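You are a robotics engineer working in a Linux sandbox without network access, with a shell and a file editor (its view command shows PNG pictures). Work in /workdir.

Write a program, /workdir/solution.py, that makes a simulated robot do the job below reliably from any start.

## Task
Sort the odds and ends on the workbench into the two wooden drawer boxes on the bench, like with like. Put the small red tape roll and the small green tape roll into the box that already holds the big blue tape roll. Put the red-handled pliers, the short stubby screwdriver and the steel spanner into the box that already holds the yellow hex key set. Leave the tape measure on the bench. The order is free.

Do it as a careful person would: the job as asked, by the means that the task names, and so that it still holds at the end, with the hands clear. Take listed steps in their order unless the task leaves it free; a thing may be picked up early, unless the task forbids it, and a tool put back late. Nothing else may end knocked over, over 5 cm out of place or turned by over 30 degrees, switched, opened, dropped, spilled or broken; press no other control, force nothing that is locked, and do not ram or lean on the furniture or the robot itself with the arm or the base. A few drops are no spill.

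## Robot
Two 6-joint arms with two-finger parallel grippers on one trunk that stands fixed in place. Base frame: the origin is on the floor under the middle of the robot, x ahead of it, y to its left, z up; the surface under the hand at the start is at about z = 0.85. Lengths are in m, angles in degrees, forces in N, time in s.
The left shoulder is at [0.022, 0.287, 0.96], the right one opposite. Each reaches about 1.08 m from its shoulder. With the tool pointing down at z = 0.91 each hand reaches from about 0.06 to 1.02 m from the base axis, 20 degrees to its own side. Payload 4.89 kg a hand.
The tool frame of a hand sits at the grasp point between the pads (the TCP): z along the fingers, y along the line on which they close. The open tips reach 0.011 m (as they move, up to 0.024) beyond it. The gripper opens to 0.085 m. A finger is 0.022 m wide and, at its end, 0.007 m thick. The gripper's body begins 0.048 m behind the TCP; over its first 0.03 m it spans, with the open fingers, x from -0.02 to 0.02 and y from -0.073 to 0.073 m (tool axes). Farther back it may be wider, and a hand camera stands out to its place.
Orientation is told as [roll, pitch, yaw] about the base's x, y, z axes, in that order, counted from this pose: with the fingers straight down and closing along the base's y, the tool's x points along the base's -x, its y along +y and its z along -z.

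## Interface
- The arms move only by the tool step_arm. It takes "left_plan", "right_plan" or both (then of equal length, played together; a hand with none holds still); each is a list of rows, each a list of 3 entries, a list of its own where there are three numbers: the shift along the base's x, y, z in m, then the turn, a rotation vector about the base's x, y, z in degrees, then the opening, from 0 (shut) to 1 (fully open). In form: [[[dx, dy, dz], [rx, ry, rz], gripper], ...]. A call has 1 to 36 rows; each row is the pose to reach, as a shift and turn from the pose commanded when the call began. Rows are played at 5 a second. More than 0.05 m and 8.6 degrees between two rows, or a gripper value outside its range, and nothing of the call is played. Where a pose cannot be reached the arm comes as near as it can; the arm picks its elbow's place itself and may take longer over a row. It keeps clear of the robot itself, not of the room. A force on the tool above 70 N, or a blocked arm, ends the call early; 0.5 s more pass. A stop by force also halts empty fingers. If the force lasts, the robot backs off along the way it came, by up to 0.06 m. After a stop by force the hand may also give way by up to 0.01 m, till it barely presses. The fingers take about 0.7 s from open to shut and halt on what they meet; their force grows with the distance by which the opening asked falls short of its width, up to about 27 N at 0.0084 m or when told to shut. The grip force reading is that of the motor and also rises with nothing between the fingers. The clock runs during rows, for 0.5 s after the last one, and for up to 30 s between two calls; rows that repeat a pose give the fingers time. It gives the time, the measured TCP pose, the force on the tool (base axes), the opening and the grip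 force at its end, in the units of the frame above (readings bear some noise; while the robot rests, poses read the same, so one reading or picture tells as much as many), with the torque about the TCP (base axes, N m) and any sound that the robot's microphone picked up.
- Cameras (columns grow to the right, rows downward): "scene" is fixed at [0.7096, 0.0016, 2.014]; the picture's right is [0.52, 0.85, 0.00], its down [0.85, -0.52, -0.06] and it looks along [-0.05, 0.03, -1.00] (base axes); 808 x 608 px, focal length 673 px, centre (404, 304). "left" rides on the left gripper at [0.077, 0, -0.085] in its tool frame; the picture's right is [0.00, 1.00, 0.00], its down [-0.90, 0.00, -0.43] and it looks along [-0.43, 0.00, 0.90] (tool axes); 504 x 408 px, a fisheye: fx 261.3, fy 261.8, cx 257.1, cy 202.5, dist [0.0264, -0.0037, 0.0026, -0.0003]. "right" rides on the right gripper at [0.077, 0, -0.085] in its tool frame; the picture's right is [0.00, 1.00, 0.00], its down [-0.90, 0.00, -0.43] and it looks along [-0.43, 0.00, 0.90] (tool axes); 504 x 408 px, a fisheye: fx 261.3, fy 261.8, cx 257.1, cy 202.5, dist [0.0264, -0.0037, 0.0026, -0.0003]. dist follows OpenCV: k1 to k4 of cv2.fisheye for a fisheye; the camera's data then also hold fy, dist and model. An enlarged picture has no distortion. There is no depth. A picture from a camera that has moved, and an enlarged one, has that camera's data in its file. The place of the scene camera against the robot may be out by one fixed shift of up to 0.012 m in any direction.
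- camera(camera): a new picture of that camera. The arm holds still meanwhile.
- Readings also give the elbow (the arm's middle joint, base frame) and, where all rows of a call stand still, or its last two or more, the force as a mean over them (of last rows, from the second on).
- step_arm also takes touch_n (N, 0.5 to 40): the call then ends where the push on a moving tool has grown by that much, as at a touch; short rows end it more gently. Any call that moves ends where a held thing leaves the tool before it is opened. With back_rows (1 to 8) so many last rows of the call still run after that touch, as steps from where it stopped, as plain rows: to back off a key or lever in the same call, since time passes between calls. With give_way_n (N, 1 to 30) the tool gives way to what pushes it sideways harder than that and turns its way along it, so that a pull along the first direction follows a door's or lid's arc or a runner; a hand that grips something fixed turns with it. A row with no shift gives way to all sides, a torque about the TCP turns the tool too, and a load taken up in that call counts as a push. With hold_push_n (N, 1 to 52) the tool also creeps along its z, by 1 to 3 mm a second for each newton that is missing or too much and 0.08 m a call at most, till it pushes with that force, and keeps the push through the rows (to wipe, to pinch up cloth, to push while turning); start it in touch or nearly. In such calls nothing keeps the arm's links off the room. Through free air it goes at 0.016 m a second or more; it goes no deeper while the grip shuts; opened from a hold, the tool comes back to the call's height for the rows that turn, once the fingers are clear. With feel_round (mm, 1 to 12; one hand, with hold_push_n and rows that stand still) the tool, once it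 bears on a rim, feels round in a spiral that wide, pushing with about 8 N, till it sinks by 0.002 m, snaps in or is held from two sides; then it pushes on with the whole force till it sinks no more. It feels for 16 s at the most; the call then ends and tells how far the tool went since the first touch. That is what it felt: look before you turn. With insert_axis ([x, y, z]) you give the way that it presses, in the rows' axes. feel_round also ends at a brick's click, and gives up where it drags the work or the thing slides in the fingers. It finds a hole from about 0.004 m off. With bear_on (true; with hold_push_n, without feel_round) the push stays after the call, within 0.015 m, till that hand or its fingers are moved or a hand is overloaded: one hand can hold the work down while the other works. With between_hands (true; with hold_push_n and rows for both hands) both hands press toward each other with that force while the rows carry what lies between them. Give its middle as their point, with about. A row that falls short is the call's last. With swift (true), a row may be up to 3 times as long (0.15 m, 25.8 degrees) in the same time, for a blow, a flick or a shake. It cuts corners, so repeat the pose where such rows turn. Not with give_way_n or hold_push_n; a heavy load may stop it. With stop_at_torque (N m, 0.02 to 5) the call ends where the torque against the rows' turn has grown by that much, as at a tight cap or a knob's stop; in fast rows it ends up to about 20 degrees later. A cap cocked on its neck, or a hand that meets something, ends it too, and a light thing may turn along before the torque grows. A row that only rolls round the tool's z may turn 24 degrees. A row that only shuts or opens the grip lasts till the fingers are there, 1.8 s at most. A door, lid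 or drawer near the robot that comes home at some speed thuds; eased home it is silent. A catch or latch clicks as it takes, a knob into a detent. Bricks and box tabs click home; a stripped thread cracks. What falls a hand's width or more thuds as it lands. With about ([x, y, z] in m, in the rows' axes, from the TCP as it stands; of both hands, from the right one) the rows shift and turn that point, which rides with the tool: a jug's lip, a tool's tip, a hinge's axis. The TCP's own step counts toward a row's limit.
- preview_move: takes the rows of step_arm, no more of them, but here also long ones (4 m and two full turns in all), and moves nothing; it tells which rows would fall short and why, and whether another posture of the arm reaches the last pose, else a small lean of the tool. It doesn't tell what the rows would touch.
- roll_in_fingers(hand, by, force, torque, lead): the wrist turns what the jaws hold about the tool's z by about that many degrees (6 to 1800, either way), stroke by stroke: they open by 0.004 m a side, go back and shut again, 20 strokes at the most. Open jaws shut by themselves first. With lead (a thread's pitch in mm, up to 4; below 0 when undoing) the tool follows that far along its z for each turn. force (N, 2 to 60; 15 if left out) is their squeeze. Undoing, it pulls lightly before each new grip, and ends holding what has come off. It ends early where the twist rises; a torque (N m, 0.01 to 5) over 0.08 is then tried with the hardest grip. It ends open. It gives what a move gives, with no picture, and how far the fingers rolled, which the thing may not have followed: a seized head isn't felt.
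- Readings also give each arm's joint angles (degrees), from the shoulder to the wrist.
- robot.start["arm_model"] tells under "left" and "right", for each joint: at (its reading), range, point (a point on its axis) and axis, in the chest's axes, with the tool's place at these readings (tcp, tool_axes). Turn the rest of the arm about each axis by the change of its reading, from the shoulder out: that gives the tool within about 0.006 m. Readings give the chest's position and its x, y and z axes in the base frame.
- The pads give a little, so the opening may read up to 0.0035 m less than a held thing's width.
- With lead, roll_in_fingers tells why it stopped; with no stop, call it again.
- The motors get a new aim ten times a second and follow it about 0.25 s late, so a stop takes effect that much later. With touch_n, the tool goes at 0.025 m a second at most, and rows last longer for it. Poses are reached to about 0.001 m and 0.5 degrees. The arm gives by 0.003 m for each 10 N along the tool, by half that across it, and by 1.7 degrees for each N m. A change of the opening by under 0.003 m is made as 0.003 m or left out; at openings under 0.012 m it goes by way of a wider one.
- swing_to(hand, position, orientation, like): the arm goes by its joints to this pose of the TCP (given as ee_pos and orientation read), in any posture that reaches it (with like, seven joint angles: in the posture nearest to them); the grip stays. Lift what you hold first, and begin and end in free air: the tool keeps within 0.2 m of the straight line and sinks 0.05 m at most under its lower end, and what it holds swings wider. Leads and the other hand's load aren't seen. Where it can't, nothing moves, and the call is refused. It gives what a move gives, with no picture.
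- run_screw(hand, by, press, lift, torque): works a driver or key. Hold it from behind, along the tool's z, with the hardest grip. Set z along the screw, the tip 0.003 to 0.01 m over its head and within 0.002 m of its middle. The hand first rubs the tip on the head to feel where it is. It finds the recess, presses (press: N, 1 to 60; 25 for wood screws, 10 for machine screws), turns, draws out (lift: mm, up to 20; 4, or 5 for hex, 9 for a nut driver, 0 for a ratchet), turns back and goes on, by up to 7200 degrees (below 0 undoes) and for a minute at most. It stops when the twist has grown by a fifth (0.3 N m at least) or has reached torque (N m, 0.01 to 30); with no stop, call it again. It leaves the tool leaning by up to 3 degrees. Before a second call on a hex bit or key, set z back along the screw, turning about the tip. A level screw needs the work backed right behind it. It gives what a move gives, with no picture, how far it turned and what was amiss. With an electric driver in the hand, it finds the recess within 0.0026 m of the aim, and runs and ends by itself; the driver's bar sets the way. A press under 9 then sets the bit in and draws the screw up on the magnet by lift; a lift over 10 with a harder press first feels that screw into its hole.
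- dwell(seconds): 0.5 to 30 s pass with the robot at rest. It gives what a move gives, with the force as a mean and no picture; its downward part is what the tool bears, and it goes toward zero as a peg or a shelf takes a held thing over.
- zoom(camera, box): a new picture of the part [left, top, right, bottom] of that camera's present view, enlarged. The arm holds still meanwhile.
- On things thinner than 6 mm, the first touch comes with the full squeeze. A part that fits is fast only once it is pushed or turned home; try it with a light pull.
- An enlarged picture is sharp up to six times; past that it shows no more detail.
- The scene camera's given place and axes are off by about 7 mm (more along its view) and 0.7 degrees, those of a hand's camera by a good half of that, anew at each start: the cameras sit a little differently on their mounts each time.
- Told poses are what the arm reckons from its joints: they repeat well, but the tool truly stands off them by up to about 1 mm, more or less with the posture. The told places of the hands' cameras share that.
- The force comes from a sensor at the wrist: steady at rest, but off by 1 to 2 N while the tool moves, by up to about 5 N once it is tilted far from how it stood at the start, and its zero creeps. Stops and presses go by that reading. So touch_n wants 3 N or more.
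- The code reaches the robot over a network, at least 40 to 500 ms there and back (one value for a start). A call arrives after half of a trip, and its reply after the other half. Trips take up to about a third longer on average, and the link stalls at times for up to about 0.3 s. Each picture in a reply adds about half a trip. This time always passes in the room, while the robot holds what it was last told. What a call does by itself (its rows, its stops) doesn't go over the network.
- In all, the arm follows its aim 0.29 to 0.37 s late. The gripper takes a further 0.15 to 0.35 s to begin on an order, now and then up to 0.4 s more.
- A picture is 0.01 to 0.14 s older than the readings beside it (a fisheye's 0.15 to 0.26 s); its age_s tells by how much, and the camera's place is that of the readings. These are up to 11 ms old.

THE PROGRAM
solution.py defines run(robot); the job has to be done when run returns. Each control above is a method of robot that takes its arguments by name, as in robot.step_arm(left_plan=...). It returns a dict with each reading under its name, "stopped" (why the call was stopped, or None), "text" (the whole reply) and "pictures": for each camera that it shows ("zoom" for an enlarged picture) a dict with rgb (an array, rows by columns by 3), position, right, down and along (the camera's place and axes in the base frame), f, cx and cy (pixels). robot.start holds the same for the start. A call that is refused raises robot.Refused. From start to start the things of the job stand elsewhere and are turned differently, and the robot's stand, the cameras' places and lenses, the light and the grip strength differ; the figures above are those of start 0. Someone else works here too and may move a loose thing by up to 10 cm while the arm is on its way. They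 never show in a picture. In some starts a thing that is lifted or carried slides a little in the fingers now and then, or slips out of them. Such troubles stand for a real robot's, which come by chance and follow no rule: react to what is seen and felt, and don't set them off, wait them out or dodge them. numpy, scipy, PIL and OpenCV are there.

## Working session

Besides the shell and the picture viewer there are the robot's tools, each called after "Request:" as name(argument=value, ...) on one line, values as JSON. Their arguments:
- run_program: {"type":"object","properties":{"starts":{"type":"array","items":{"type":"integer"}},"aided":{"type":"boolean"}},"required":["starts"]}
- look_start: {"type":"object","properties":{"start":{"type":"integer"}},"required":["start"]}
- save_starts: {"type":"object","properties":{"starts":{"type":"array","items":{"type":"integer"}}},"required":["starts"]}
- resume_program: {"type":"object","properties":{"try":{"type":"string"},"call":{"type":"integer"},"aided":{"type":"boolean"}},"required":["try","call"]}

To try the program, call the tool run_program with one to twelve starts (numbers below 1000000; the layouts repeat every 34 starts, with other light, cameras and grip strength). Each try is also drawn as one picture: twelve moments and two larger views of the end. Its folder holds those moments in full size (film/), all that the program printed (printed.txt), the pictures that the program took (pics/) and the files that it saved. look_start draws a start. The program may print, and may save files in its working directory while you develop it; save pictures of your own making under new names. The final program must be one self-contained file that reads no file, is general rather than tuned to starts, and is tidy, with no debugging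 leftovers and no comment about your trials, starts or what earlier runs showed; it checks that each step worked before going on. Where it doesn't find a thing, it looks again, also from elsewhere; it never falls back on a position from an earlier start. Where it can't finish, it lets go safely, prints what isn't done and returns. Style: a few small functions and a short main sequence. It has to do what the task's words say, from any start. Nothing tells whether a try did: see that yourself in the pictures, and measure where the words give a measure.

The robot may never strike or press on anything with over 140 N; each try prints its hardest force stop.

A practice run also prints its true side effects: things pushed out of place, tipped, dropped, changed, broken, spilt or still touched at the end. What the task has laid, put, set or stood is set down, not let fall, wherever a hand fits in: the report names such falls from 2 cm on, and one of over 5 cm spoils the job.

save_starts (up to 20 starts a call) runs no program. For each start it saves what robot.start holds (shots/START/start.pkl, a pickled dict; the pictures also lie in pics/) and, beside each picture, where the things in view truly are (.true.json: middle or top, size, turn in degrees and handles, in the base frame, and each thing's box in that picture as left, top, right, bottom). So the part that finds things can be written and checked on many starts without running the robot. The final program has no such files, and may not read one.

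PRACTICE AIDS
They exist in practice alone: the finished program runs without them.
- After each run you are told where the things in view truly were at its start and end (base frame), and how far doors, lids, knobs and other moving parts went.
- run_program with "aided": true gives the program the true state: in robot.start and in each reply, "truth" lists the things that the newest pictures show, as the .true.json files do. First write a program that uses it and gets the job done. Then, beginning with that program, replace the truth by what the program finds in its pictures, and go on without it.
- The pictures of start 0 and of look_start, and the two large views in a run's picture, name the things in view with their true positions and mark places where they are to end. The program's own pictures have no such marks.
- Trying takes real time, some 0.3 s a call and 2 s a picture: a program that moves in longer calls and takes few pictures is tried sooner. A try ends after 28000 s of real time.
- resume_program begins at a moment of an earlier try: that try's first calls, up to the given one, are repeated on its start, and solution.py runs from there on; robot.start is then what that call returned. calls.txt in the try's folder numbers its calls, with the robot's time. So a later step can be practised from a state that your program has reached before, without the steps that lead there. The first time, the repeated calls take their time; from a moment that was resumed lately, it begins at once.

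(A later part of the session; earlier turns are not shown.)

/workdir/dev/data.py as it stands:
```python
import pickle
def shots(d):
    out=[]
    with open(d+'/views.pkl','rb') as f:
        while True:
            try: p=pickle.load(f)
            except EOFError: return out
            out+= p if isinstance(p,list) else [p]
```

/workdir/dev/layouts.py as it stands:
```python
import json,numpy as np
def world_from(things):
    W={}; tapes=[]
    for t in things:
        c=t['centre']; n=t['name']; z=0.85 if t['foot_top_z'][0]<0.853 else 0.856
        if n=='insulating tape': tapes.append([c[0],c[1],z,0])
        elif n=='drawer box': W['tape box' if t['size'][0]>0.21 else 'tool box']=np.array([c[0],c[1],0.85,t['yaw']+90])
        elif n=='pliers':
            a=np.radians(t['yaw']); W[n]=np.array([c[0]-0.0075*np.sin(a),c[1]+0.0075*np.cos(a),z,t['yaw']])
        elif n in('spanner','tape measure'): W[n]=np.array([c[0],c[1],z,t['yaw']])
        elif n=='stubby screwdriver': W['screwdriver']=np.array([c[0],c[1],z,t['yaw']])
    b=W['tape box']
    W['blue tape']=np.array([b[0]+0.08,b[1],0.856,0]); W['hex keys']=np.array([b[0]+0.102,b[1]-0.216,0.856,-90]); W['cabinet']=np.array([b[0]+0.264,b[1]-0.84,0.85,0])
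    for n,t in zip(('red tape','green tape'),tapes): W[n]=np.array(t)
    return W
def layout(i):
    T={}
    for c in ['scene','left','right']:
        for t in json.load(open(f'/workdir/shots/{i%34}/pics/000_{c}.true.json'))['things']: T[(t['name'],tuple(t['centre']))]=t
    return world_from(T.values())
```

```bash
cd /workdir/dev; cat p/4plan.py p/5act.py
```

```text
# ---- Planning


def tip_reach(width):
    """How far the fingertips reach beyond the TCP at that opening."""
    return np.sqrt(0.057 ** 2 - (width / 2 - 0.0063) ** 2) - 0.033


def tip_depth(pose, width):
    """How far the lowest corner of the fingertips lies under the TCP at that opening."""
    return abs(turn(pose).as_matrix()[..., 2, :]) @ (0.011, width / 2 + 0.007, tip_reach(width))


def opening_for(world, name):
    return min(JOBS[name].width + PLAY + world[name][4], OPEN)


def hand_balls(width):
    """The hand at that opening as balls (x, y, z, radius), placed as for a hand that points down."""
    y, z = width / 2, -tip_reach(width)
    joint, knuckle = np.array([.008, y + .018, z + .052, .012]), np.array([.008, .056, .063 + .3 * width, .012])
    finger = np.array([(.007, y + .004, z + .004, .004), (.005, y + .006, z + .016, .007), (.005, y + .006, z + .032, .007),
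                       joint, (joint + knuckle) / 2, knuckle])
    body = [(0, -.022, .075, .025), (0, .022, .075, .025), (.042, 0, .1, .022), (-.08, 0, .1, .023),
            (0, 0, .125, .042), (0, 0, .17, .044), (0, 0, .23, .05), (0, 0, .28, .05)]
    return np.vstack([finger * (i, j, 1, 1) for i in (1, -1) for j in (1, -1)] + [body])


def loaded_balls(world, name, grasp):
    """The balls of a hand that is just open enough to let go of the thing, and those of the thing in that grasp."""
    x, y, z, yaw, _ = world[name]
    balls = [hand_balls(JOBS[name].width + 0.009)]
    for cx, cy, length, width, rounding, height, _ in np.array(SOLID[name]) / 1000:
        radius = min(rounding, height / 2)
        if length == 0:
            rim = spin([rounding - radius, 0], np.arange(0, 360, 45))
        else:
            rim = np.array([(a, b) for a in np.linspace(-length, length, 4) for b in {-width, width}])
        points = np.c_[spin(rim + (cx, cy), yaw) + (x, y), np.full(len(rim), z + height / 2)]
        balls.append(np.c_[turn(grasp).inv().apply(points - grasp[:3]), np.full(len(rim), radius)])
    return np.vstack(balls)


def wrist(side, poses):
    """For each pose: three points on the arm's wrist, and how much is left of its reach and its last joint's range."""
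    up = turn(poses).apply([0, 0, 1])
    centre = poses[:, :3] + 0.242 * up - SHOULDER[side]
    sign = 1 if side == "left" else -1
    heading = np.arctan2(centre[:, 1], centre[:, 0]) + sign * np.arcsin(0.134 / np.hypot(*centre[:, :2].T).clip(0.2))
    across = np.c_[-np.sin(heading), np.cos(heading), 0 * heading]
    ahead = np.cross(across, up)
    inner = centre - 0.1 * ahead / np.linalg.norm(ahead, axis=1, keepdims=True)
    slack = np.minimum(0.812 - np.linalg.norm(inner + sign * 0.134 * across, axis=1),
                       (165 - abs(poses[:, 5] - np.degrees(heading))) / 1000)
    return np.stack([inner + sign * out * across for out in (0, 0.075, 0.146)], 1) + SHOULDER[side], slack


def obstacles(world, skip):
    """The blocks of the other things, and one that bars the crowded side of the bench beyond the boxes."""
    edge = outer_box(world)[1] + 0.128
    return np.r_[blocks(world, skip), [(1, edge + 0.5, 0, 0.65, 0.5, 0, 1.18, 0, True)]]


def outside(a, b):
    """The signed distance from a right-angled corner, given those from its two sides."""
    return np.sqrt(a.clip(0) ** 2 + b.clip(0) ** 2) + np.maximum(a, b).clip(None, 0)


def gaps(side, poses, balls, solids):
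    """For each pose: the gap between the arm and each block, and what is left of the arm's range."""
    joints, slack = wrist(side, poses)
    at = np.concatenate([poses[:, None, :3] + balls[:, :3] @ turn(poses).as_matrix().transpose(0, 2, 1), joints], 1)
    x, y, z = np.ascontiguousarray(at.transpose(2, 1, 0), "f4")
    radius = np.r_[balls[:, 3], .052, .045, .047].astype("f4")[:, None]
    gap = []
    for cx, cy, yaw, length, width, rounding, top, bottom, _ in solids.astype("f4"):
        c, s = np.cos(np.radians(yaw)), np.sin(np.radians(yaw))
        beside = outside(abs(c * (x - cx) + s * (y - cy)) - length, abs(c * (y - cy) - s * (x - cx)) - width)
        gap.append((outside(beside - rounding, np.maximum(z - top, bottom - z)) - radius).min(0))
    return np.array(gap).T, slack


def risk(side, paths, balls, solids):
    """A cost for each path that grows as it comes near a block or the end of the arm's range."""
    gap, slack = gaps(side, paths.reshape(-1, 6), balls, solids)
    gap, slack = gap.reshape(*paths.shape[:2], -1).min(1), slack.reshape(paths.shape[:2]).min(1)
    hard = solids[:, -1] > 0
    least = np.minimum(gap[:, hard].min(1) - 0.004, slack)
    return (((1 - gap / np.where(hard, 0.02, 0.012)).clip(0) ** 2) @ np.where(hard, 6, 1.5)
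            + (1 - slack / 0.01).clip(0, 1) ** 2 + (least < 0) * (BLOCKED - 1000 * least))


def search(cost, poses, low, high):
    """The least cost and its pose, by a random search that closes in on the best parameters between the bounds."""
    rng, low, high = np.random.default_rng(0), np.array(low, float), np.array(high, float)
    tries = rng.uniform(low, high, (600 * len(low), len(low)))
    for spread in (.15, .1, .06, .04, .02, .01, 0):
        costs = cost(tries, poses(tries))
        best = tries[np.argsort(costs)[:30]]
        tries = np.r_[best, best.repeat(12, 0) + rng.normal(0, spread, (360, len(low))) * (high - low)].clip(low, high)
    return costs.min(), poses(best)[0]


def backed(poses, rise):
    """The poses drawn back along the tool till they are that much higher."""
    up = turn(poses).apply([0, 0, 1])
    return poses + np.concatenate([up * (rise / up[..., 2])[..., None], 0 * up], -1)


def hover(poses):
    return backed(poses, CARRY - poses[..., 2])


def approach(poses):
    return poses[:, None] + np.array([0, .2, .5, 1])[:, None] * (hover(poses) - poses)[:, None]


def plan_pick(side, world, name, pitch):
    """The cost and pose of the best grasp at that pitch, with the open fingertips touching the ground."""
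    job, (x, y, z, yaw, gape), opening = JOBS[name], world[name], opening_for(world, name)
    balls, solids = hand_balls(opening), obstacles(world, name)
    first, last = (0, 0) if gape else job.along

    def poses(parameters):
        along, roll, heading = parameters.T
        if not name.endswith("tape"):
            heading = wrap(yaw + 180 * np.round((heading - yaw) / 180))
        pose = np.c_[np.zeros((len(along), 3)), roll, 0 * roll + pitch, heading]
        half_height = SOLID[name][0].top / 2000
        pose[:, :2], pose[:, 2] = (x, y) + spin(np.c_[along, 0 * along], yaw), z + half_height
        return backed(pose, tip_depth(pose, opening) - half_height)

    def cost(parameters, pose):
        return (risk(side, approach(pose), balls, solids) + abs(pose[:, 3]) / job.roll + abs(pitch) / max(job.pitches)
                + 0.5 * (pose[:, 5] / 180) ** 2 + ((parameters[:, 0] - np.mean(job.along)) / 0.03) ** 2)
    return search(cost, poses, (first, -job.roll, -180), (last, job.roll, 180))


def plan_place(side, world, name, grasp, in_box):
    """The cost and pose of the best placing for that grasp: in the thing's box, or else in the open on the bench."""
    job, balls, solids = JOBS[name], loaded_balls(world, name, grasp), obstacles(world, name)
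    if in_box:
        (x, y, _, yaw, _), half, slots, ground = world[job.box], (0.13, 0.075), job.slots, FLOOR
    else:
        (x, y, yaw), half, slots, ground = (0.6, -0.1, 0), (0.08, 0.15), [(0, 0)], BENCH

    def poses(parameters):
        pose = np.c_[(x, y) + spin(parameters[:, :2], yaw), np.zeros(len(parameters)), grasp[3:5] + parameters[:, 2:4], parameters[:, 4]]
        pose[:, 2] = ground - (turn(pose).as_matrix()[:, 2] @ balls[:, :3].T - balls[:, 3]).min(1)
        return pose

    def cost(parameters, pose):
        off_slot = (((parameters[:, None, :2] - slots) / (0.05, 0.015)) ** 2).sum(2).min(1)
        askew = (in_box and job.box == "tool box") * (wrap(pose[:, 5] - yaw, 180) / 15) ** 2
        return (risk(side, approach(pose), balls, solids) + ((parameters[:, 2:4] / job.lean) ** 2).sum(1)
                + off_slot + askew + 0.3 * (pose[:, 5] / 180) ** 2)
    limit = np.r_[half, job.lean, 170]
    return search(cost, poses, -limit, limit)


def plan(world, name):
    """The best hand and grasp, and whether that gets the thing into its box or only to a better place to take it."""
    least, best = BLOCKED, None
    for pitch, sign, side in itertools.product(JOBS[name].pitches, (1, -1), SHOULDER):
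        price, grasp = plan_pick(side, world, name, sign * pitch)
        for in_box, detour in ((True, 0), (False, 8)):
            if price + detour < least:
                total = price + detour + plan_place(side, world, name, grasp, in_box)[0]
                if total < least:
                    least, best = total, (side, grasp, in_box)
    if best is None:
        raise Setback("there is no room for a hand to take it")
    return best


def route(side, world, name, start, goal, balls):
    """The stops of the best way to the goal: straight, or drawn towards the open middle of the bench."""
    hub = np.array([0.58, 0.25 * SHOULDER[side][1]])
    shares = np.array(list(itertools.product((0, .2, .4, .7, 1), repeat=2)))
    stops = np.tile(np.array([start, start, goal, goal], float), (len(shares), 1, 1))
    stops[:, 1:3, :2] += shares[..., None] * (hub - stops[:, 1:3, :2])
    paths = np.concatenate(np.linspace(stops[:, :-1], stops[:, 1:], 15, axis=2).swapaxes(0, 1), 1)
    solids = obstacles(world, name)
    cost = (risk(side, paths, balls, solids) + risk(side, paths[:, 18:27], balls + (0, 0, 0, 0.02), solids).clip(None, 3)
            + np.linalg.norm(np.diff(stops[..., :3], axis=1), axis=2).sum(1))
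    return stops[cost.argmin(), 1:]


# ---- Acting


class Arm:
    def __init__(self, robot, side):
        self.robot, self.side, self.opening, self.mount = robot, side, OPEN, np.zeros(6)
        self.read(robot.start)

    def read(self, reply):
        self.pose = np.r_[reply[self.side + "_ee_pos"], reply[self.side + "_orientation"]]
        self.width = reply[self.side + "_width"]

    def is_at(self, pose):
        return np.linalg.norm(self.pose[:3] - pose[:3]) < 0.005 and (turn(self.pose) * turn(pose).inv()).magnitude() < 0.05

    def play(self, path, **options):
        """Moves through the poses in one call; tells why it was stopped, if it was."""
        turns = (turn(path) * turn(self.pose).inv()).as_rotvec(degrees=True)
        rows = [[list(pose[:3] - self.pose[:3]), list(by), self.opening / OPEN] for pose, by in zip(path, turns)]
        try:
            reply = self.robot.step_arm(**{self.side + "_plan": rows}, **options)
        except self.robot.Refused as why:
            raise Setback(why) from why
        self.read(reply)
        return reply["stopped"]

    def path(self, stops, pace):
        path = [self.pose]
        for stop in np.array(stops, float):
            rows = max(np.linalg.norm(stop[:3] - path[-1][:3]) / pace, abs(stop[3:] - path[-1][3:]).sum() / 7.5)
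            path += list(np.linspace(path[-1], stop, int(rows) + 2)[1:])
        return np.array(path[1:] + path[-1:])

    def move(self, *stops, pace=0.04):
        path = self.path(stops, pace)
        for part in np.split(path, range(22, len(path), 22)):
            stopped = self.play(np.r_[part, part[-1:]])
            if stopped or not self.is_at(part[-1]):
                raise Setback(stopped or f"the {self.side} hand fell short of its goal")

    def lower(self, goal, margin):
        """Goes down along the tool till it touches, slowly within the margin; tells how far above the goal that is."""
        for height, pace in ((margin, 0.02), (-margin, 0.0012)):
            if self.play(self.path([backed(goal, height)], pace), touch_n=4):
                break
        return self.pose[2] - goal[2]

    def rise(self):
        if self.pose[2] < CARRY - 0.005:
            self.move(hover(self.pose), pace=0.015)

    def grip(self, opening):
        self.opening = min(opening, OPEN)
        self.play(np.array([self.pose] * 3))

    def holds(self):
        """Whether the fingers were told to shut and something keeps them apart."""
        if self.opening == 0:
            self.grip(0)
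        return self.opening == 0 and self.width > 0.003

    def look(self):
        return View(self, self.robot.zoom(camera=self.side, box=[132, 50, 382, 300])["pictures"]["zoom"])


def park(arm, world):
    if not arm.is_at(PARK[arm.side]):
        stops = route(arm.side, world, None, arm.pose, PARK[arm.side], hand_balls(OPEN)) if world else [PARK[arm.side]]
        arm.move(*stops)


def survey(arms, world, shift):
    """Views of the whole bench, taken by one hand after the other."""
    views = []
    for side, poses in SURVEY.items():
        for arm in arms.values():
            park(arm, world)
        for pose in poses:
            arms[side].move(np.add(pose, shift))
            views.append(arms[side].look())
    return views


def inspect(arms, world):
    """Brings the world up to date; where a thing is not found, looks again from elsewhere."""
    views = []
    for shift, strictness in SURVEY_ROUNDS:
        views += survey(arms, world, shift)
        if not world:
            calibrate(arms, views)
            world.update(find_fixtures(views))
        if world:
            find_loose(views, world, strictness)
        if set(world) == set(SOLID):
            return


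def pick(arm, world, name, grasp):
    """Takes the thing; gives the pose in which the fingers closed on it."""
    job, opening = JOBS[name], opening_for(world, name)
    arm.move(*route(arm.side, world, None, arm.pose, hover(grasp), hand_balls(OPEN)))
    arm.grip(opening)
    if abs(arm.lower(grasp, 0.007)) > 0.004:
        raise Setback("the fingers did not get down beside it")
    rise = job.raised + tip_depth(grasp, job.width) - tip_depth(grasp, opening)
    if rise > 0.0005:
        arm.move(backed(arm.pose, rise))
    arm.grip(0)
    if abs(arm.width - job.width) > 0.008:
        raise Setback("the fingers did not close on it")
    return arm.pose


def carry(arm, world, name, grasp, place):
    """Carries the held thing to the place and lowers it till it touches; tells how far too high that is."""
    arm.rise()
    arm.move(*route(arm.side, world, name, arm.pose, hover(place), loaded_balls(world, name, grasp)), pace=0.03)
    return arm.lower(place, 0.012)


def let_go(arm):
    """Opens just enough to be free of the thing, and all the way once the hand is drawn back."""
    if arm.opening == 0:
        arm.grip(arm.width + 0.009)
    arm.rise()
    arm.grip(OPEN)


def transfer(arms, world, name):
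    """Moves the thing into its box; one that can't be set down there goes back to where it lay."""
    side, grasp, in_box = plan(world, name)
    arm = arms[side]
    for other in arms.values():
        if other is not arm:
            park(other, world)
    try:
        grasp = pick(arm, world, name, grasp)
        try:
            price, place = plan_place(side, world, name, grasp, in_box)
            if price >= BLOCKED or carry(arm, world, name, grasp, place) > 0.018:
                raise Setback("it could not be set down")
        except Setback:
            if arm.holds():
                carry(arm, world, name, grasp, grasp)
            raise
    finally:
        let_go(arm)


def is_sorted(world, name):
    return name in world and is_in(world, JOBS[name].box, world[name])


def sort_things(arms, world):
    """Transfers one thing after the other and looks anew after each, till all are sorted or out of tries."""
    tries = dict.fromkeys(JOBS, 0)
    while True:
        inspect(arms, world)
        waiting = [name for name in JOBS if name in world and not is_sorted(world, name) and tries[name] < MAX_TRIES]
        if not waiting:
            return
        name = min(waiting, key=lambda name: tries[name] // 2)
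        tries[name] += 1
        try:
            transfer(arms, world, name)
        except Setback as why:
            print(f"{name}: {why}")


def run(robot):
    arms, world = {side: Arm(robot, side) for side in SHOULDER}, {}
    try:
        sort_things(arms, world)
        for arm in arms.values():
            park(arm, world)
    except Setback as why:
        print(f"stopped: {why}")
    for name, job in JOBS.items():
        if not is_sorted(world, name):
            print(f"not done: the {name} was not seen in the box with the {CONTENT[job.box]}")
```

```bash
cd /workdir/dev; cat spy.py drop.py pt.py sub.py; ls ../runs | tail -20
```

```text
# ---- DEV logging
import pickle, time
np.set_printoptions(precision=4, suppress=True, linewidth=250)
LOG = open('log.txt', 'w'); SHOT = open('views.pkl', 'wb')
def log(*a): print(*a, file=LOG, flush=True)
class Spy:
    def __init__(s, robot): s.robot, s.start, s.n, s.Refused = robot, robot.start, 0, robot.Refused
    def step_arm(s, **k):
        r = s.robot.step_arm(**k); side = 'left' if 'left_plan' in k else 'right'; s.n += 1
        if r[side + '_ee_pos'][2] < 1.05 or r['stopped']:
            log(f"  #{s.n} t={r['time']} {side[0]} n={len(k[side + '_plan'])} {'touch ' if 'touch_n' in k else ''}at", r[side + '_ee_pos'], r[side + '_orientation'], 'w', r[side + '_width'], 'F', r[side + '_ft_force'], (r['stopped'] or '')[:90])
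        return r
    def zoom(s, **k):
        s.n += 1; r = s.robot.zoom(**k); p = dict(r['pictures']['zoom'])
        p.update(hand=k['camera'], tag=SURV[0], truth=r.get('truth'), call=s.n); pickle.dump(p, SHOT); SHOT.flush()
        return r
SURV = [0]; SCORES = []
_run, _inspect, _match, _find, _plan, _plan_place, _lower = run, inspect, match, find, plan, plan_place, Arm.lower
def match(*a, **k):
    r = _match(*a, **k); SCORES.append(round(r[0], 2)); return r
def find(views, world, name, *a):
    SCORES.clear(); _find(views, world, name, *a); log('   found', name, world.get(name), SCORES)
def inspect(arms, world):
    t = time.process_time(); log('SURVEY', SURV[0], 'call', arms['left'].robot.n); _inspect(arms, world); SURV[0] += 1; log('   cabinet', world.get('cabinet'), 'cpu', round(time.process_time() - t, 1))
def plan(world, name):
    t = time.process_time(); log('=====', name); r = _plan(world, name); log('   plan', r, 'cpu', round(time.process_time() - t, 1)); return r
def lower(self, goal, margin):
    r = _lower(self, goal, margin); log('   lower to', goal, 'early', round(r, 4)); return r
Arm.lower = lower
def run(robot):
    _run(Spy(robot))

# ---- DEV: lets things go on the carry path, to practise recovery
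def landed(robot):
    out = {}
    for t in robot.robot.camera(camera='scene')['truth']:
        if t['name'] in ('insulating tape', 'pliers', 'spanner', 'stubby screwdriver', 'tape measure'): log('   TRUE', t['name'], t['centre'], t['yaw'], 'tilt', t['tilt'], t['foot_top_z'], t['size'])
    robot.n += 1
def run(robot):
    robot = Spy(robot); arms, world = {side: Arm(robot, side) for side in SHOULDER}, {}
    rng = np.random.default_rng(int(abs(robot.start['pictures']['scene']['rgb'].sum())))
    inspect(arms, world)
    for name in list(JOBS)[::-1]:
        try:
            side, grasp, in_box = plan(world, name); arm = arms[side]
            park(arms['left' if side == 'right' else 'right'], world)
            try:
                grasp = pick(arm, world, name, grasp); place = plan_place(side, world, name, grasp, True)[1]; arm.rise()
                path = arm.path(route(side, world, name, arm.pose, hover(place), loaded_balls(world, name, grasp)), 0.03)
                k = int(rng.uniform(0.35, 0.95) * len(path))
                if k > 6: arm.move(*path[:k - 3], pace=0.05)
                path = arm.path(path[max(k - 3, 0):k + 3], 0.05)[:-1]
                turns = (turn(path) * turn(arm.pose).inv()).as_rotvec(degrees=True)
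                arm.read(robot.step_arm(**{side + '_plan': [[list(p[:3] - arm.pose[:3]), list(t), 1] for p, t in zip(path, turns)]})); arm.opening = OPEN
                log('DROPPED', name, arm.pose); world.pop(name)
            finally: let_go(arm)
        except (Setback, KeyError) as why: log('nodrop', name, why)
    for arm in arms.values(): park(arm, world)
    landed(robot)
    tries = dict.fromkeys(JOBS, 0)
    while sum(tries.values()) < int(NTRIES):
        inspect(arms, world)
        waiting = [name for name in JOBS if name in world and not is_sorted(world, name) and tries[name] < 2]
        if not waiting: break
        name = min(waiting, key=lambda name: tries[name]); tries[name] += 1
        try: transfer(arms, world, name)
        except Setback as why: log('SETBACK', name, why)
    else: inspect(arms, world)
    for arm in arms.values(): park(arm, world)
    landed(robot); print([n for n in JOBS if not is_sorted(world, n)])
import sys,time,types,os,pickle,json; sys.path.insert(0,'/workdir/dev')
from data import shots
from tile import tile
from layouts import layout, world_from
import glob
for f in sorted(glob.glob('/workdir/dev/p/[1-5]*.py')): exec(open(f).read())
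np.set_printoptions(precision=3,suppress=True,linewidth=220)
cv2.setNumThreads(1)
class A:
    def __init__(s): s.mount=np.zeros(6)
def loadrun(d,recal=False):
    P=shots('/workdir/runs/'+d); arms={'left':A(),'right':A()}; S=[]; last=None
    for p in P:
        tag=p.get('tag','survey')
        if tag=='survey' or isinstance(tag,int):
            v=View(arms[p['hand']],p); v.truth=p.get('truth')
            if tag!=last: S.append([])
            S[-1].append(v)
        last=tag
    f='/workdir/runs/'+d+'/mount.npy'
    if os.path.exists(f) and not recal: arms['left'].mount,arms['right'].mount=np.load(f)
    else: calibrate(arms,S[0]); np.save(f,[arms['left'].mount,arms['right'].mount])
    return S,arms
SC=[]; _match=match
def match(*a,**k):
    r=_match(*a,**k); SC.append(round(r[0],2)); return r
def err(W,L,n):
    if n not in W: return 'MISSING'
    c=[L[n]] if not n in('red tape','green tape') else [L['red tape'],L['green tape']]
    t=min(c,key=lambda t:np.hypot(*(t-W[n])[:2])); d=W[n]-t
    return f"{d[0]*1e3:.0f},{d[1]*1e3:.0f}"+(f",{wrap(d[3],180 if n in('hex keys','tape measure') else 360):.0f}" if not n.endswith('tape') else '')
_layout=layout
def layout(i):
    W={n:np.r_[v,0] for n,v in _layout(i).items()}; W['blue tape'][2]=W['hex keys'][2]=BENCH; return W
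def landing(world, name, grasp, place, floor):
    mid = place[:3] + (turn(place) * turn(grasp).inv()).apply(world[name][:3] - grasp[:3])
    return np.array([mid[0], mid[1], floor, wrap(world[name][3] + place[5] - grasp[5]),0])
def clearance(W,name):
    g=np.r_[W[name][:3],0,0,0]; b=loaded_balls(W,name,g)[len(hand_balls(.05)):]
    at=b[:,:3]+g[:3]; out=[]
    for cx,cy,yaw,l,w,r,top,bot,_ in obstacles(W,name):
        if bot>BENCH: continue
        q=abs(spin(at[:,:2]-(cx,cy),-yaw)); out.append((outside(q[:,0]-l,q[:,1]-w)-r-b[:,3]).min())
    return min(out)
def sub(p,*pairs):
    s=open(p).read()
    for a,b in pairs:
        assert s.count(a)==1,(p,a,s.count(a))
        s=s.replace(a,b)
    open(p,'w').write(s)
def between(p,a,b):
    s=open(p).read(); i=s.index(a); return s[i:s.index(b,i)]
011_start14
011_start15
011_start16
011_start17
011_start18
011_start19
011_start35
011_start6
012_start34
012_start36
012_start37
012_start38
012_start39
012_start41
012_start42
012_start43
012_start46
012_start47
012_start52
012_start53
```

```bash
cd /workdir/runs; for s in 38 41 43; do echo "######## $s"; grep -v '^  #' 012_start$s/log.txt | cut -c1-200; done
```

```text
######## 38
SURVEY 0 call 0
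   found blue tape [0.911 0.294 0.85  0.    0.   ] [0.84, 0.73]
   found tape box [0.832  0.295  0.85   0.4286 0.    ] [0.47, 0.47]
   found hex keys [  0.933   0.078   0.85  -90.      0.   ] [0.65, 0.55]
   found tool box [0.834  0.078  0.85   1.3636 0.    ] [0.52, 0.42]
   found tape measure [  0.741   -0.39     0.85   -88.2857   0.    ] [0.54, 0.54]
   found red tape [ 0.74  -0.226  0.85   0.     0.   ] [0.77, 0.73]
   found green tape [ 0.828 -0.101  0.85   0.     0.   ] [0.69, 0.7]
   found pliers [ 0.611  -0.375   0.85   16.3051  0.    ] [0.66, 0.56]
   found spanner [  0.83    -0.364    0.85   -79.6897   0.    ] [0.38, 0.38]
   found screwdriver [   0.598    -0.201     0.85   -138.4412    0.    ] [0.46, 0.43]
   cabinet [ 1.0953 -0.5472  0.85   -0.4286  0.    ] cpu 16.7
===== pliers
   plan ('right', array([ 0.5919, -0.3806,  0.8674,  0.0004,  0.    , 16.3051]), True) cpu 4.3
   lower to [ 0.5919 -0.3806  0.8674  0.0004  0.     16.3051] early 0.0008
DROPPED pliers [ 0.7054 -0.1147  0.9944  1.8    -0.6     8.7   ]
===== spanner
   plan ('right', array([  0.8311,  -0.3702,   0.8748,   0.002 ,  -8.    , 100.3103]), True) cpu 6.0
   lower to [  0.8311  -0.3702   0.8748   0.002   -8.     100.3103] early 0.0013
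DROPPED spanner [ 0.7627  0.0587  0.995  22.1    -8.1     1.6   ]
===== screwdriver
   plan ('left', array([ 0.6167, -0.1844,  0.871 ,  0.016 ,  0.    , 41.5588]), True) cpu 8.3
   lower to [ 0.6167 -0.1844  0.871   0.016   0.     41.5588] early 0.0014
DROPPED screwdriver [  0.7248   0.0978   0.995  -24.9      4.8      2.1   ]
===== green tape
   plan ('left', array([   0.8234,   -0.1045,    0.8681,   -0.019 ,   34.    , -143.2511]), True) cpu 6.3
   lower to [   0.8234   -0.1045    0.8681   -0.019    34.     -143.2511] early -0.0005
DROPPED green tape [  0.807    0.2521   0.9955   0.4     34.7    -65.5   ]
===== red tape
   plan ('left', array([ 0.7399, -0.2241,  0.8667, -0.0011, 15.    , 92.1826]), True) cpu 8.1
   lower to [ 0.7399 -0.2241  0.8667 -0.0011 15.     92.1826] early 0.0215
nodrop red tape the fingers did not get down beside it
   TRUE insulating tape [0.75, -0.221, 0.859] -105.0 tilt 0 [0.85, 0.869] [0.062, 0.062, 0.019]
   TRUE insulating tape [0.802, 0.131, 0.865] 54.0 tilt 0 [0.856, 0.875] [0.062, 0.062, 0.019]
   TRUE pliers [0.682, -0.246, 0.867] 9.0 tilt 8 [0.848, 0.886] [0.173, 0.04, 0.016]
   TRUE stubby screwdriver [0.566, 0.134, 0.864] 138.0 tilt 78 [0.838, 0.891] [0.095, 0.036, 0.033]
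   TRUE spanner [0.76, -0.052, 0.854] -175.0 tilt 1 [0.848, 0.859] [0.174, 0.03, 0.009]
SURVEY 1 call 89
   found tape measure [  0.741   -0.39     0.85   -88.2857   0.    ] [0.53, 0.54]
   found red tape [ 0.751 -0.221  0.85   0.     0.   ] [0.5, 0.47]
   found green tape [0.802 0.132 0.856 0.    0.   ] [0.64, 0.65]
   found pliers [ 0.683  -0.24    0.85    7.1525  0.    ] [0.55, 0.45]
   found spanner [   0.762    -0.051     0.85   -174.8966    0.    ] [0.49, 0.43]
   found screwdriver [  0.568    0.138    0.85   132.3529   0.    ] [0.58, 0.52]
   cabinet [ 1.0953 -0.5472  0.85   -0.4286  0.    ] cpu 11.9
   TRUE insulating tape [0.75, -0.221, 0.859] -105.0 tilt 0 [0.85, 0.869] [0.062, 0.062, 0.019]
   TRUE insulating tape [0.802, 0.131, 0.865] 54.0 tilt 0 [0.856, 0.875] [0.062, 0.062, 0.019]
   TRUE pliers [0.682, -0.246, 0.867] 9.0 tilt 8 [0.848, 0.886] [0.173, 0.04, 0.016]
   TRUE stubby screwdriver [0.566, 0.134, 0.864] 138.0 tilt 78 [0.838, 0.891] [0.095, 0.036, 0.033]
   TRUE spanner [0.76, -0.052, 0.854] -175.0 tilt 1 [0.848, 0.859] [0.174, 0.03, 0.009]
######## 41
SURVEY 0 call 0
   found blue tape [0.861 0.344 0.85  0.    0.   ] [0.81, 0.73]
   found tape box [0.781  0.345  0.85   0.4286 0.    ] [0.48, 0.44]
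   found hex keys [  0.882   0.129   0.85  -90.      0.   ] [0.66, 0.54]
   found tool box [0.783  0.128  0.85   0.9021 0.    ] [0.46, 0.39]
   found tape measure [  0.689   -0.34     0.85   -89.7143   0.    ] [0.55, 0.55]
   found red tape [ 0.647 -0.055  0.85   0.     0.   ] [0.7, 0.65]
   found green tape [ 0.776 -0.186  0.85   0.     0.   ] [0.71, 0.64]
   found pliers [  0.606  -0.467   0.85  -80.322   0.   ] [0.64, 0.49]
   found spanner [  0.792   -0.403    0.85   -51.7586   0.    ] [0.57, 0.54]
   found screwdriver [ 0.672 -0.22   0.85  90.     0.   ] [0.45, 0.42]
   cabinet [ 1.044 -0.494  0.85   0.     0.   ] cpu 16.9
===== pliers
   plan ('right', array([  0.6027,  -0.4474,   0.8674,  -0.0009,   0.    , -80.322 ]), True) cpu 4.0
   lower to [  0.6027  -0.4474   0.8674  -0.0009   0.     -80.322 ] early -0.0001
DROPPED pliers [  0.7013  -0.0167   0.9954   0.8     -0.6    -18.9   ]
===== spanner
   plan ('right', array([  0.7891,  -0.3993,   0.8735,   0.0012,   0.    , -51.7586]), True) cpu 6.8
   lower to [  0.7891  -0.3993   0.8735   0.0012   0.     -51.7586] early 0.0004
DROPPED spanner [ 0.7469  0.1273  0.995  22.      0.2     0.    ]
===== screwdriver
   plan ('left', array([ 0.672 , -0.2433,  0.8728,  0.0036, 12.    , 90.    ]), True) cpu 8.9
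   lower to [ 0.672  -0.2433  0.8728  0.0036 12.     90.    ] early 0.0006
DROPPED screwdriver [  0.6835   0.1327   0.9946 -25.2     13.1      1.9   ]
===== green tape
   plan ('left', array([ 0.7768, -0.1823,  0.8677,  0.0004, 25.    , 78.3485]), True) cpu 9.3
   lower to [ 0.7768 -0.1823  0.8677  0.0004 25.     78.3485] early 0.0149
nodrop green tape the fingers did not get down beside it
===== red tape
   plan ('left', array([  0.6487,  -0.0559,   0.8667,  -0.0004,  15.    , -28.6364]), True) cpu 7.3
   lower to [  0.6487  -0.0559   0.8667  -0.0004  15.     -28.6364] early 0.0057
nodrop red tape the fingers did not get down beside it
   TRUE insulating tape [0.65, -0.063, 0.859] 119.0 tilt 0 [0.85, 0.869] [0.062, 0.062, 0.019]
   TRUE insulating tape [0.78, -0.186, 0.859] 141.0 tilt 0 [0.85, 0.869] [0.062, 0.062, 0.019]
   TRUE pliers [0.723, -0.156, 0.858] -62.0 tilt 179 [0.848, 0.867] [0.173, 0.04, 0.016]
   TRUE stubby screwdriver [0.543, 0.012, 0.86] -121.0 tilt 154 [0.827, 0.892] [0.095, 0.036, 0.033]
   TRUE spanner [0.709, -0.008, 0.854] 13.0 tilt 1 [0.848, 0.859] [0.174, 0.03, 0.009]
SURVEY 1 call 85
   found tape measure [  0.689   -0.34     0.85   -89.7143   0.    ] [0.54, 0.55]
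   found red tape [ 0.649 -0.062  0.85   0.     0.   ] [0.72, 0.65]
   found green tape [ 0.778 -0.185  0.85   0.     0.   ] [0.77, 0.69]
   found pliers [  0.717   -0.161    0.85   -62.0169   0.    ] [0.55, 0.34, 0.23, 0.2, 0.19, 0.23, 0.52]
   found spanner [ 0.71   -0.007   0.85   13.4138  0.    ] [0.46, 0.46]
   found screwdriver [   0.539     0.012     0.85   -126.2647    0.    ] [0.56, 0.49]
   cabinet [ 1.044 -0.494  0.85   0.     0.   ] cpu 31.3
   TRUE insulating tape [0.65, -0.063, 0.859] 119.0 tilt 0 [0.85, 0.869] [0.062, 0.062, 0.019]
   TRUE insulating tape [0.78, -0.186, 0.859] 141.0 tilt 0 [0.85, 0.869] [0.062, 0.062, 0.019]
   TRUE pliers [0.723, -0.156, 0.858] -62.0 tilt 179 [0.848, 0.867] [0.173, 0.04, 0.016]
   TRUE stubby screwdriver [0.543, 0.012, 0.86] -121.0 tilt 154 [0.827, 0.892] [0.095, 0.036, 0.033]
   TRUE spanner [0.709, -0.008, 0.854] 13.0 tilt 1 [0.848, 0.859] [0.174, 0.03, 0.009]
######## 43
SURVEY 0 call 0
   found blue tape [0.91  0.293 0.85  0.    0.   ] [0.83, 0.63]
   found tape box [0.831  0.293  0.85   0.4286 0.    ] [0.41, 0.34]
   found hex keys [  0.931   0.077   0.85  -90.      0.   ] [0.57, 0.39]
   found tool box [0.833  0.077  0.85   0.9021 0.    ] [0.41, 0.3]
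   found tape measure [  0.739   -0.39     0.85   -87.7143   0.    ] [0.49, 0.5]
   found red tape [ 0.644 -0.088  0.85   0.     0.   ] [0.75, 0.68]
   found green tape [ 0.822 -0.105  0.85   0.     0.   ] [0.65, 0.6]
   found pliers [ 0.605  -0.379   0.85   61.0169  0.    ] [0.66, 0.53]
   found spanner [ 0.856  -0.253   0.85   78.6897  0.    ] [0.39, 0.36]
   found screwdriver [ 0.742  -0.287   0.85   24.9706  0.    ] [0.41, 0.33]
   cabinet [ 1.094 -0.546  0.85   0.     0.   ] cpu 16.4
===== pliers
   plan ('right', array([ 0.5952, -0.3967,  0.8674, -0.0005,  0.    , 61.0169]), True) cpu 4.1
   lower to [ 0.5952 -0.3967  0.8674 -0.0005  0.     61.0169] early 0.0003
DROPPED pliers [ 0.7606  0.0167  0.9949  2.4    -0.5     8.8   ]
===== spanner
   plan ('right', array([ 0.8547, -0.2593,  0.8735,  0.0011,  0.    , 78.6897]), True) cpu 6.2
   lower to [ 0.8547 -0.2593  0.8735  0.0011  0.     78.6897] early 0.0009
DROPPED spanner [ 0.7933  0.0765  0.9947 22.     -0.1     1.1   ]
===== screwdriver
   plan ('left', array([  0.7171,  -0.2938,   0.8797, -18.0248,   0.    ,  24.9706]), True) cpu 8.6
   lower to [  0.7171  -0.2938   0.8797 -18.0248   0.      24.9706] early -0.0003
DROPPED screwdriver [  0.7293   0.085    0.9948 -25.5     -1.       0.8   ]
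===== green tape
   plan ('left', array([   0.8188,   -0.1071,    0.8677,   -0.0022,   25.    , -147.2621]), True) cpu 6.8
   lower to [   0.8188   -0.1071    0.8677   -0.0022   25.     -147.2621] early 0.0174
nodrop green tape the fingers did not get down beside it
===== red tape
   plan ('left', array([  0.6445,  -0.0899,   0.8667,   0.0062,  15.    , -75.9667]), True) cpu 8.7
   lower to [  0.6445  -0.0899   0.8667   0.0062  15.     -75.9667] early 0.0178
nodrop red tape the fingers did not get down beside it
   TRUE insulating tape [0.631, -0.084, 0.859] 19.0 tilt 0 [0.85, 0.869] [0.062, 0.062, 0.019]
   TRUE insulating tape [0.839, -0.114, 0.859] 150.0 tilt 0 [0.85, 0.869] [0.062, 0.062, 0.019]
   TRUE pliers [0.731, -0.136, 0.858] 35.0 tilt 1 [0.848, 0.867] [0.173, 0.04, 0.016]
   TRUE stubby screwdriver [0.621, 0.088, 0.897] 171.0 tilt 97 [0.847, 0.946] [0.095, 0.036, 0.033]
   TRUE spanner [0.796, 0.036, 0.86] 18.0 tilt 1 [0.854, 0.865] [0.174, 0.03, 0.009]
SURVEY 1 call 83
   found tape measure [  0.739   -0.39     0.85   -87.7143   0.    ] [0.49, 0.5]
   found red tape [ 0.63  -0.084  0.85   0.     0.   ] [0.74, 0.66]
   found green tape [ 0.837 -0.114  0.85   0.     0.   ] [0.66, 0.6]
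   found pliers [ 0.728  -0.129   0.85   33.5593  0.    ] [0.63, 0.53]
   found spanner [ 0.798   0.036   0.856  18.6207  0.    ] [0.52, 0.47]
   found screwdriver None [0.15]
   found tape measure [  0.739   -0.39     0.85   -87.7143   0.    ] [0.48, 0.48]
   found red tape [ 0.63  -0.084  0.85   0.     0.   ] [0.74, 0.65]
   found green tape [ 0.837 -0.114  0.85   0.     0.   ] [0.65, 0.6]
   found pliers [ 0.727  -0.129   0.85   34.5593  0.    ] [0.63, 0.53]
   found spanner [ 0.797   0.035   0.856  18.6207  0.    ] [0.51, 0.46]
   found screwdriver None [0.16]
   cabinet [ 1.094 -0.546  0.85   0.     0.   ] cpu 36.1
   TRUE insulating tape [0.631, -0.084, 0.859] 19.0 tilt 0 [0.85, 0.869] [0.062, 0.062, 0.019]
   TRUE insulating tape [0.839, -0.114, 0.859] 150.0 tilt 0 [0.85, 0.869] [0.062, 0.062, 0.019]
   TRUE pliers [0.731, -0.136, 0.858] 35.0 tilt 1 [0.848, 0.867] [0.173, 0.04, 0.016]
   TRUE stubby screwdriver [0.621, 0.088, 0.897] 171.0 tilt 97 [0.847, 0.946] [0.095, 0.036, 0.033]
   TRUE spanner [0.796, 0.036, 0.86] 18.0 tilt 1 [0.854, 0.865] [0.174, 0.03, 0.009]
```

```bash
cd /workdir/runs; ls | tr '\n' ' '; echo; for d in 009_* 010_* 011_*; do echo "## $d: $(cat $d/printed.txt | tr '\n' '|' | cut -c1-400)"; done
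```

```text
002_start0 003_start0 004_start0 005_start0 005_start1 005_start2 005_start4 006_start0 007_start0 008_start0 008_start1 008_start12 008_start13 008_start2 008_start3 008_start5 008_start9 009_start10 009_start4 009_start6 009_start7 010_start2 010_start8 011_start10 011_start11 011_start14 011_start15 011_start16 011_start17 011_start18 011_start19 011_start35 011_start6 012_start34 012_start36 012_start37 012_start38 012_start39 012_start41 012_start42 012_start43 012_start46 012_start47 012_start52 012_start53 
## 009_start10: spanner: the fingers did not close on it|spanner: the fingers did not close on it|pliers: stopped in row 5 (right hand): the held thing left the tool; the commanded pose is now the measured one|spanner: the fingers did not close on it|spanner: the fingers did not close on it|
## 009_start4: 
## 009_start6: screwdriver: the fingers did not get down beside it|pliers: the fingers did not close on it|pliers: the fingers did not close on it|pliers: there is no room for a hand to take it|pliers: there is no room for a hand to take it|pliers: there is no room for a hand to take it|not done: the pliers was not seen in the box with the hex keys|
## 009_start7: 
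## 010_start2: 
## 010_start8: 
## 011_start10: red tape: the fingers did not close on it|screwdriver: stopped in row 5 (left hand): the held thing left the tool; the commanded pose is now the measured one|pliers: stopped in row 8 (right hand): the held thing left the tool; the commanded pose is now the measured one|
## 011_start11: 
## 011_start14: 
## 011_start15: 
## 011_start16: 
## 011_start17: red tape: stopped in row 11 (left hand): the held thing left the tool; the commanded pose is now the measured one|
## 011_start18: pliers: stopped in row 16 (right hand): the held thing left the tool; the commanded pose is now the measured one|not done: the screwdriver was not seen in the box with the hex keys|
## 011_start19: red tape: the fingers did not close on it|
## 011_start35: 
## 011_start6: spanner: stopped in row 8 (right hand): the held thing left the tool; the commanded pose is now the measured one|spanner: stopped in row 7 (right hand): the held thing left the tool; the commanded pose is now the measured one|spanner: stopped in row 10 (right hand): the held thing left the tool; the commanded pose is now the measured one|
```

```bash
cd /workdir/dev; cat t4.py t5.py ev.py tile.py; cat data.py layouts.py
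```

```text
exec(open('/workdir/dev/pt.py').read())
S,arms=loadrun('011_start18'); L=layout(18); U=S[0]; w=L['screwdriver']; look=LOOKS['screwdriver'][0]
K={n:L[n] for n in L if n!='screwdriver'}; so=screens_of(K); grid=(w[:2]-.08,np.array([107,107]),.0015); ims=[]
for v in U:
    rgb,seen=v.flatten(level(.866),w[:2]-.08,(200,200),.0008,so)
    if seen.mean()>.3: ims.append((rgb*(0.4+0.6*seen[...,None])).astype('u1')[...,::-1])
r=relief(U,grid,so); e=evidence(U,look.colour,level(.866),grid,so)
for m in (r[...,0],np.hypot(e[...,0],e[...,1]),e[...,2]): ims.append(cv2.resize((m*255).clip(0,255).astype('u1'),(200,200)))
tile(ims,6,'a.png')
for raised in (0,1): print(match(U,look,level(.866),w[[0,1,3]],(.01,.01,10),.003,so,raised),match(U,look._replace(colour=None,fill=[]),level(.866),w[[0,1,3]],(.01,.01,10),.003,so,raised))
exec(open('/workdir/dev/ev.py').read())
report([f'{sys.argv[1]}_start{s}' for s in sys.argv[3:]],sys.argv[2].split(','))
exec(open('/workdir/dev/pt.py').read())
def evalrun(d,names,glob_=True):
    s=int(d.split('start')[1]); S,arms=loadrun(d); L=layout(s); U=S[0][:18]; out={}
    a=L['red tape']; POWs=[match(U,LOOKS[n][0],level(.869),np.r_[a[:2],0],(.005,.005,0),.002)[0] for n in ('red tape','green tape')]
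    if POWs[1]>POWs[0]: L['red tape'],L['green tape']=L['green tape'],L['red tape']
    for n in names:
        K={k:L[k] for k in L if k not in LOOSE or LOOSE.index(k)<LOOSE.index(n)}; look=LOOKS[n][0]; w=L[n]; pl=level(BENCH+look.height/1000); so=screens_of(K)
        sc,r=match(U,look,pl,(w[0],w[1],0),(.05,.05,look.turns),.003,so,True); _,f=match(U,look,pl,r,(.008,.008,min(look.turns,6)),.001,so)
        o=match(U,look,pl,(*(outer_box(L)+(.04,-.45)),0),(.345,.55,look.turns),.003,screens_of({**K,n:w}),True) if glob_ else (0,(0,0,0))
        e=spin(np.subtract(f[:2],w[:2]),-w[3])*1000
        out[n]=(sc,o[0],e[0],e[1],wrap(f[2]-w[3]) if look.turns else 0,*o[1][:2])
    return out
def report(runs,names,glob_=True):
    R=[evalrun(d,names,glob_) for d in runs]
    for n in names:
        a=np.array([r[n] for r in R]); print(f'{n[:8]:8} true',' '.join(f'{v:.2f}' for v in a[:,0]),'| other',' '.join(f'{v:.2f}' for v in a[:,1]),'| max err along %.1f across %.1f yaw %.1f'%tuple(abs(a[:,2:5]).max(0)),'| worst other at',a[a[:,1].argmax(),5:],flush=True)
import sys,cv2,numpy as np
def tile(ims,n,out,labels=None):
    h=max(i.shape[0] for i in ims); w=max(i.shape[1] for i in ims)
    rows=(len(ims)+n-1)//n; M=np.zeros((h*rows,w*n,3),np.uint8)
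    for k,im in enumerate(ims):
        if im.ndim==2: im=cv2.cvtColor(im,cv2.COLOR_GRAY2BGR)
        im=np.ascontiguousarray(im).copy()
        if labels: cv2.putText(im,str(labels[k]),(4,16),0,0.5,(0,255,255),1)
        M[k//n*h:k//n*h+im.shape[0],k%n*w:k%n*w+im.shape[1]]=im
    cv2.imwrite(out,M)
if __name__=='__main__':
    tile([cv2.imread(f) for f in sys.argv[3:]],int(sys.argv[2]),sys.argv[1],[f.split('/')[-1] for f in sys.argv[3:]])
import pickle
def shots(d):
    out=[]
    with open(d+'/views.pkl','rb') as f:
        while True:
            try: p=pickle.load(f)
            except EOFError: return out
            out+= p if isinstance(p,list) else [p]
import json,numpy as np
def world_from(things):
    W={}; tapes=[]
    for t in things:
        c=t['centre']; n=t['name']; z=0.85 if t['foot_top_z'][0]<0.853 else 0.856
        if n=='insulating tape': tapes.append([c[0],c[1],z,0])
        elif n=='drawer box': W['tape box' if t['size'][0]>0.21 else 'tool box']=np.array([c[0],c[1],0.85,t['yaw']+90])
        elif n=='pliers':
            a=np.radians(t['yaw']); W[n]=np.array([c[0]-0.0075*np.sin(a),c[1]+0.0075*np.cos(a),z,t['yaw']])
        elif n in('spanner','tape measure'): W[n]=np.array([c[0],c[1],z,t['yaw']])
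        elif n=='stubby screwdriver': W['screwdriver']=np.array([c[0],c[1],z,t['yaw']])
    b=W['tape box']
    W['blue tape']=np.array([b[0]+0.08,b[1],0.856,0]); W['hex keys']=np.array([b[0]+0.102,b[1]-0.216,0.856,-90]); W['cabinet']=np.array([b[0]+0.264,b[1]-0.84,0.85,0])
    for n,t in zip(('red tape','green tape'),tapes): W[n]=np.array(t)
    return W
def layout(i):
    T={}
    for c in ['scene','left','right']:
        for t in json.load(open(f'/workdir/shots/{i%34}/pics/000_{c}.true.json'))['things']: T[(t['name'],tuple(t['centre']))]=t
    return world_from(T.values())
```

```bash
cd /workdir/dev; python t4.py
```

```text
(0.3416203595374116, (np.float64(0.804), np.float64(-0.278), np.float64(73.0))) (0.21429028747424314, (np.float64(0.804), np.float64(-0.278), np.float64(73.0)))
(0.2579915671193747, (np.float64(0.807), np.float64(-0.275), np.float64(78.0))) (0.14241004207292704, (np.float64(0.807), np.float64(-0.275), np.float64(78.0)))
```

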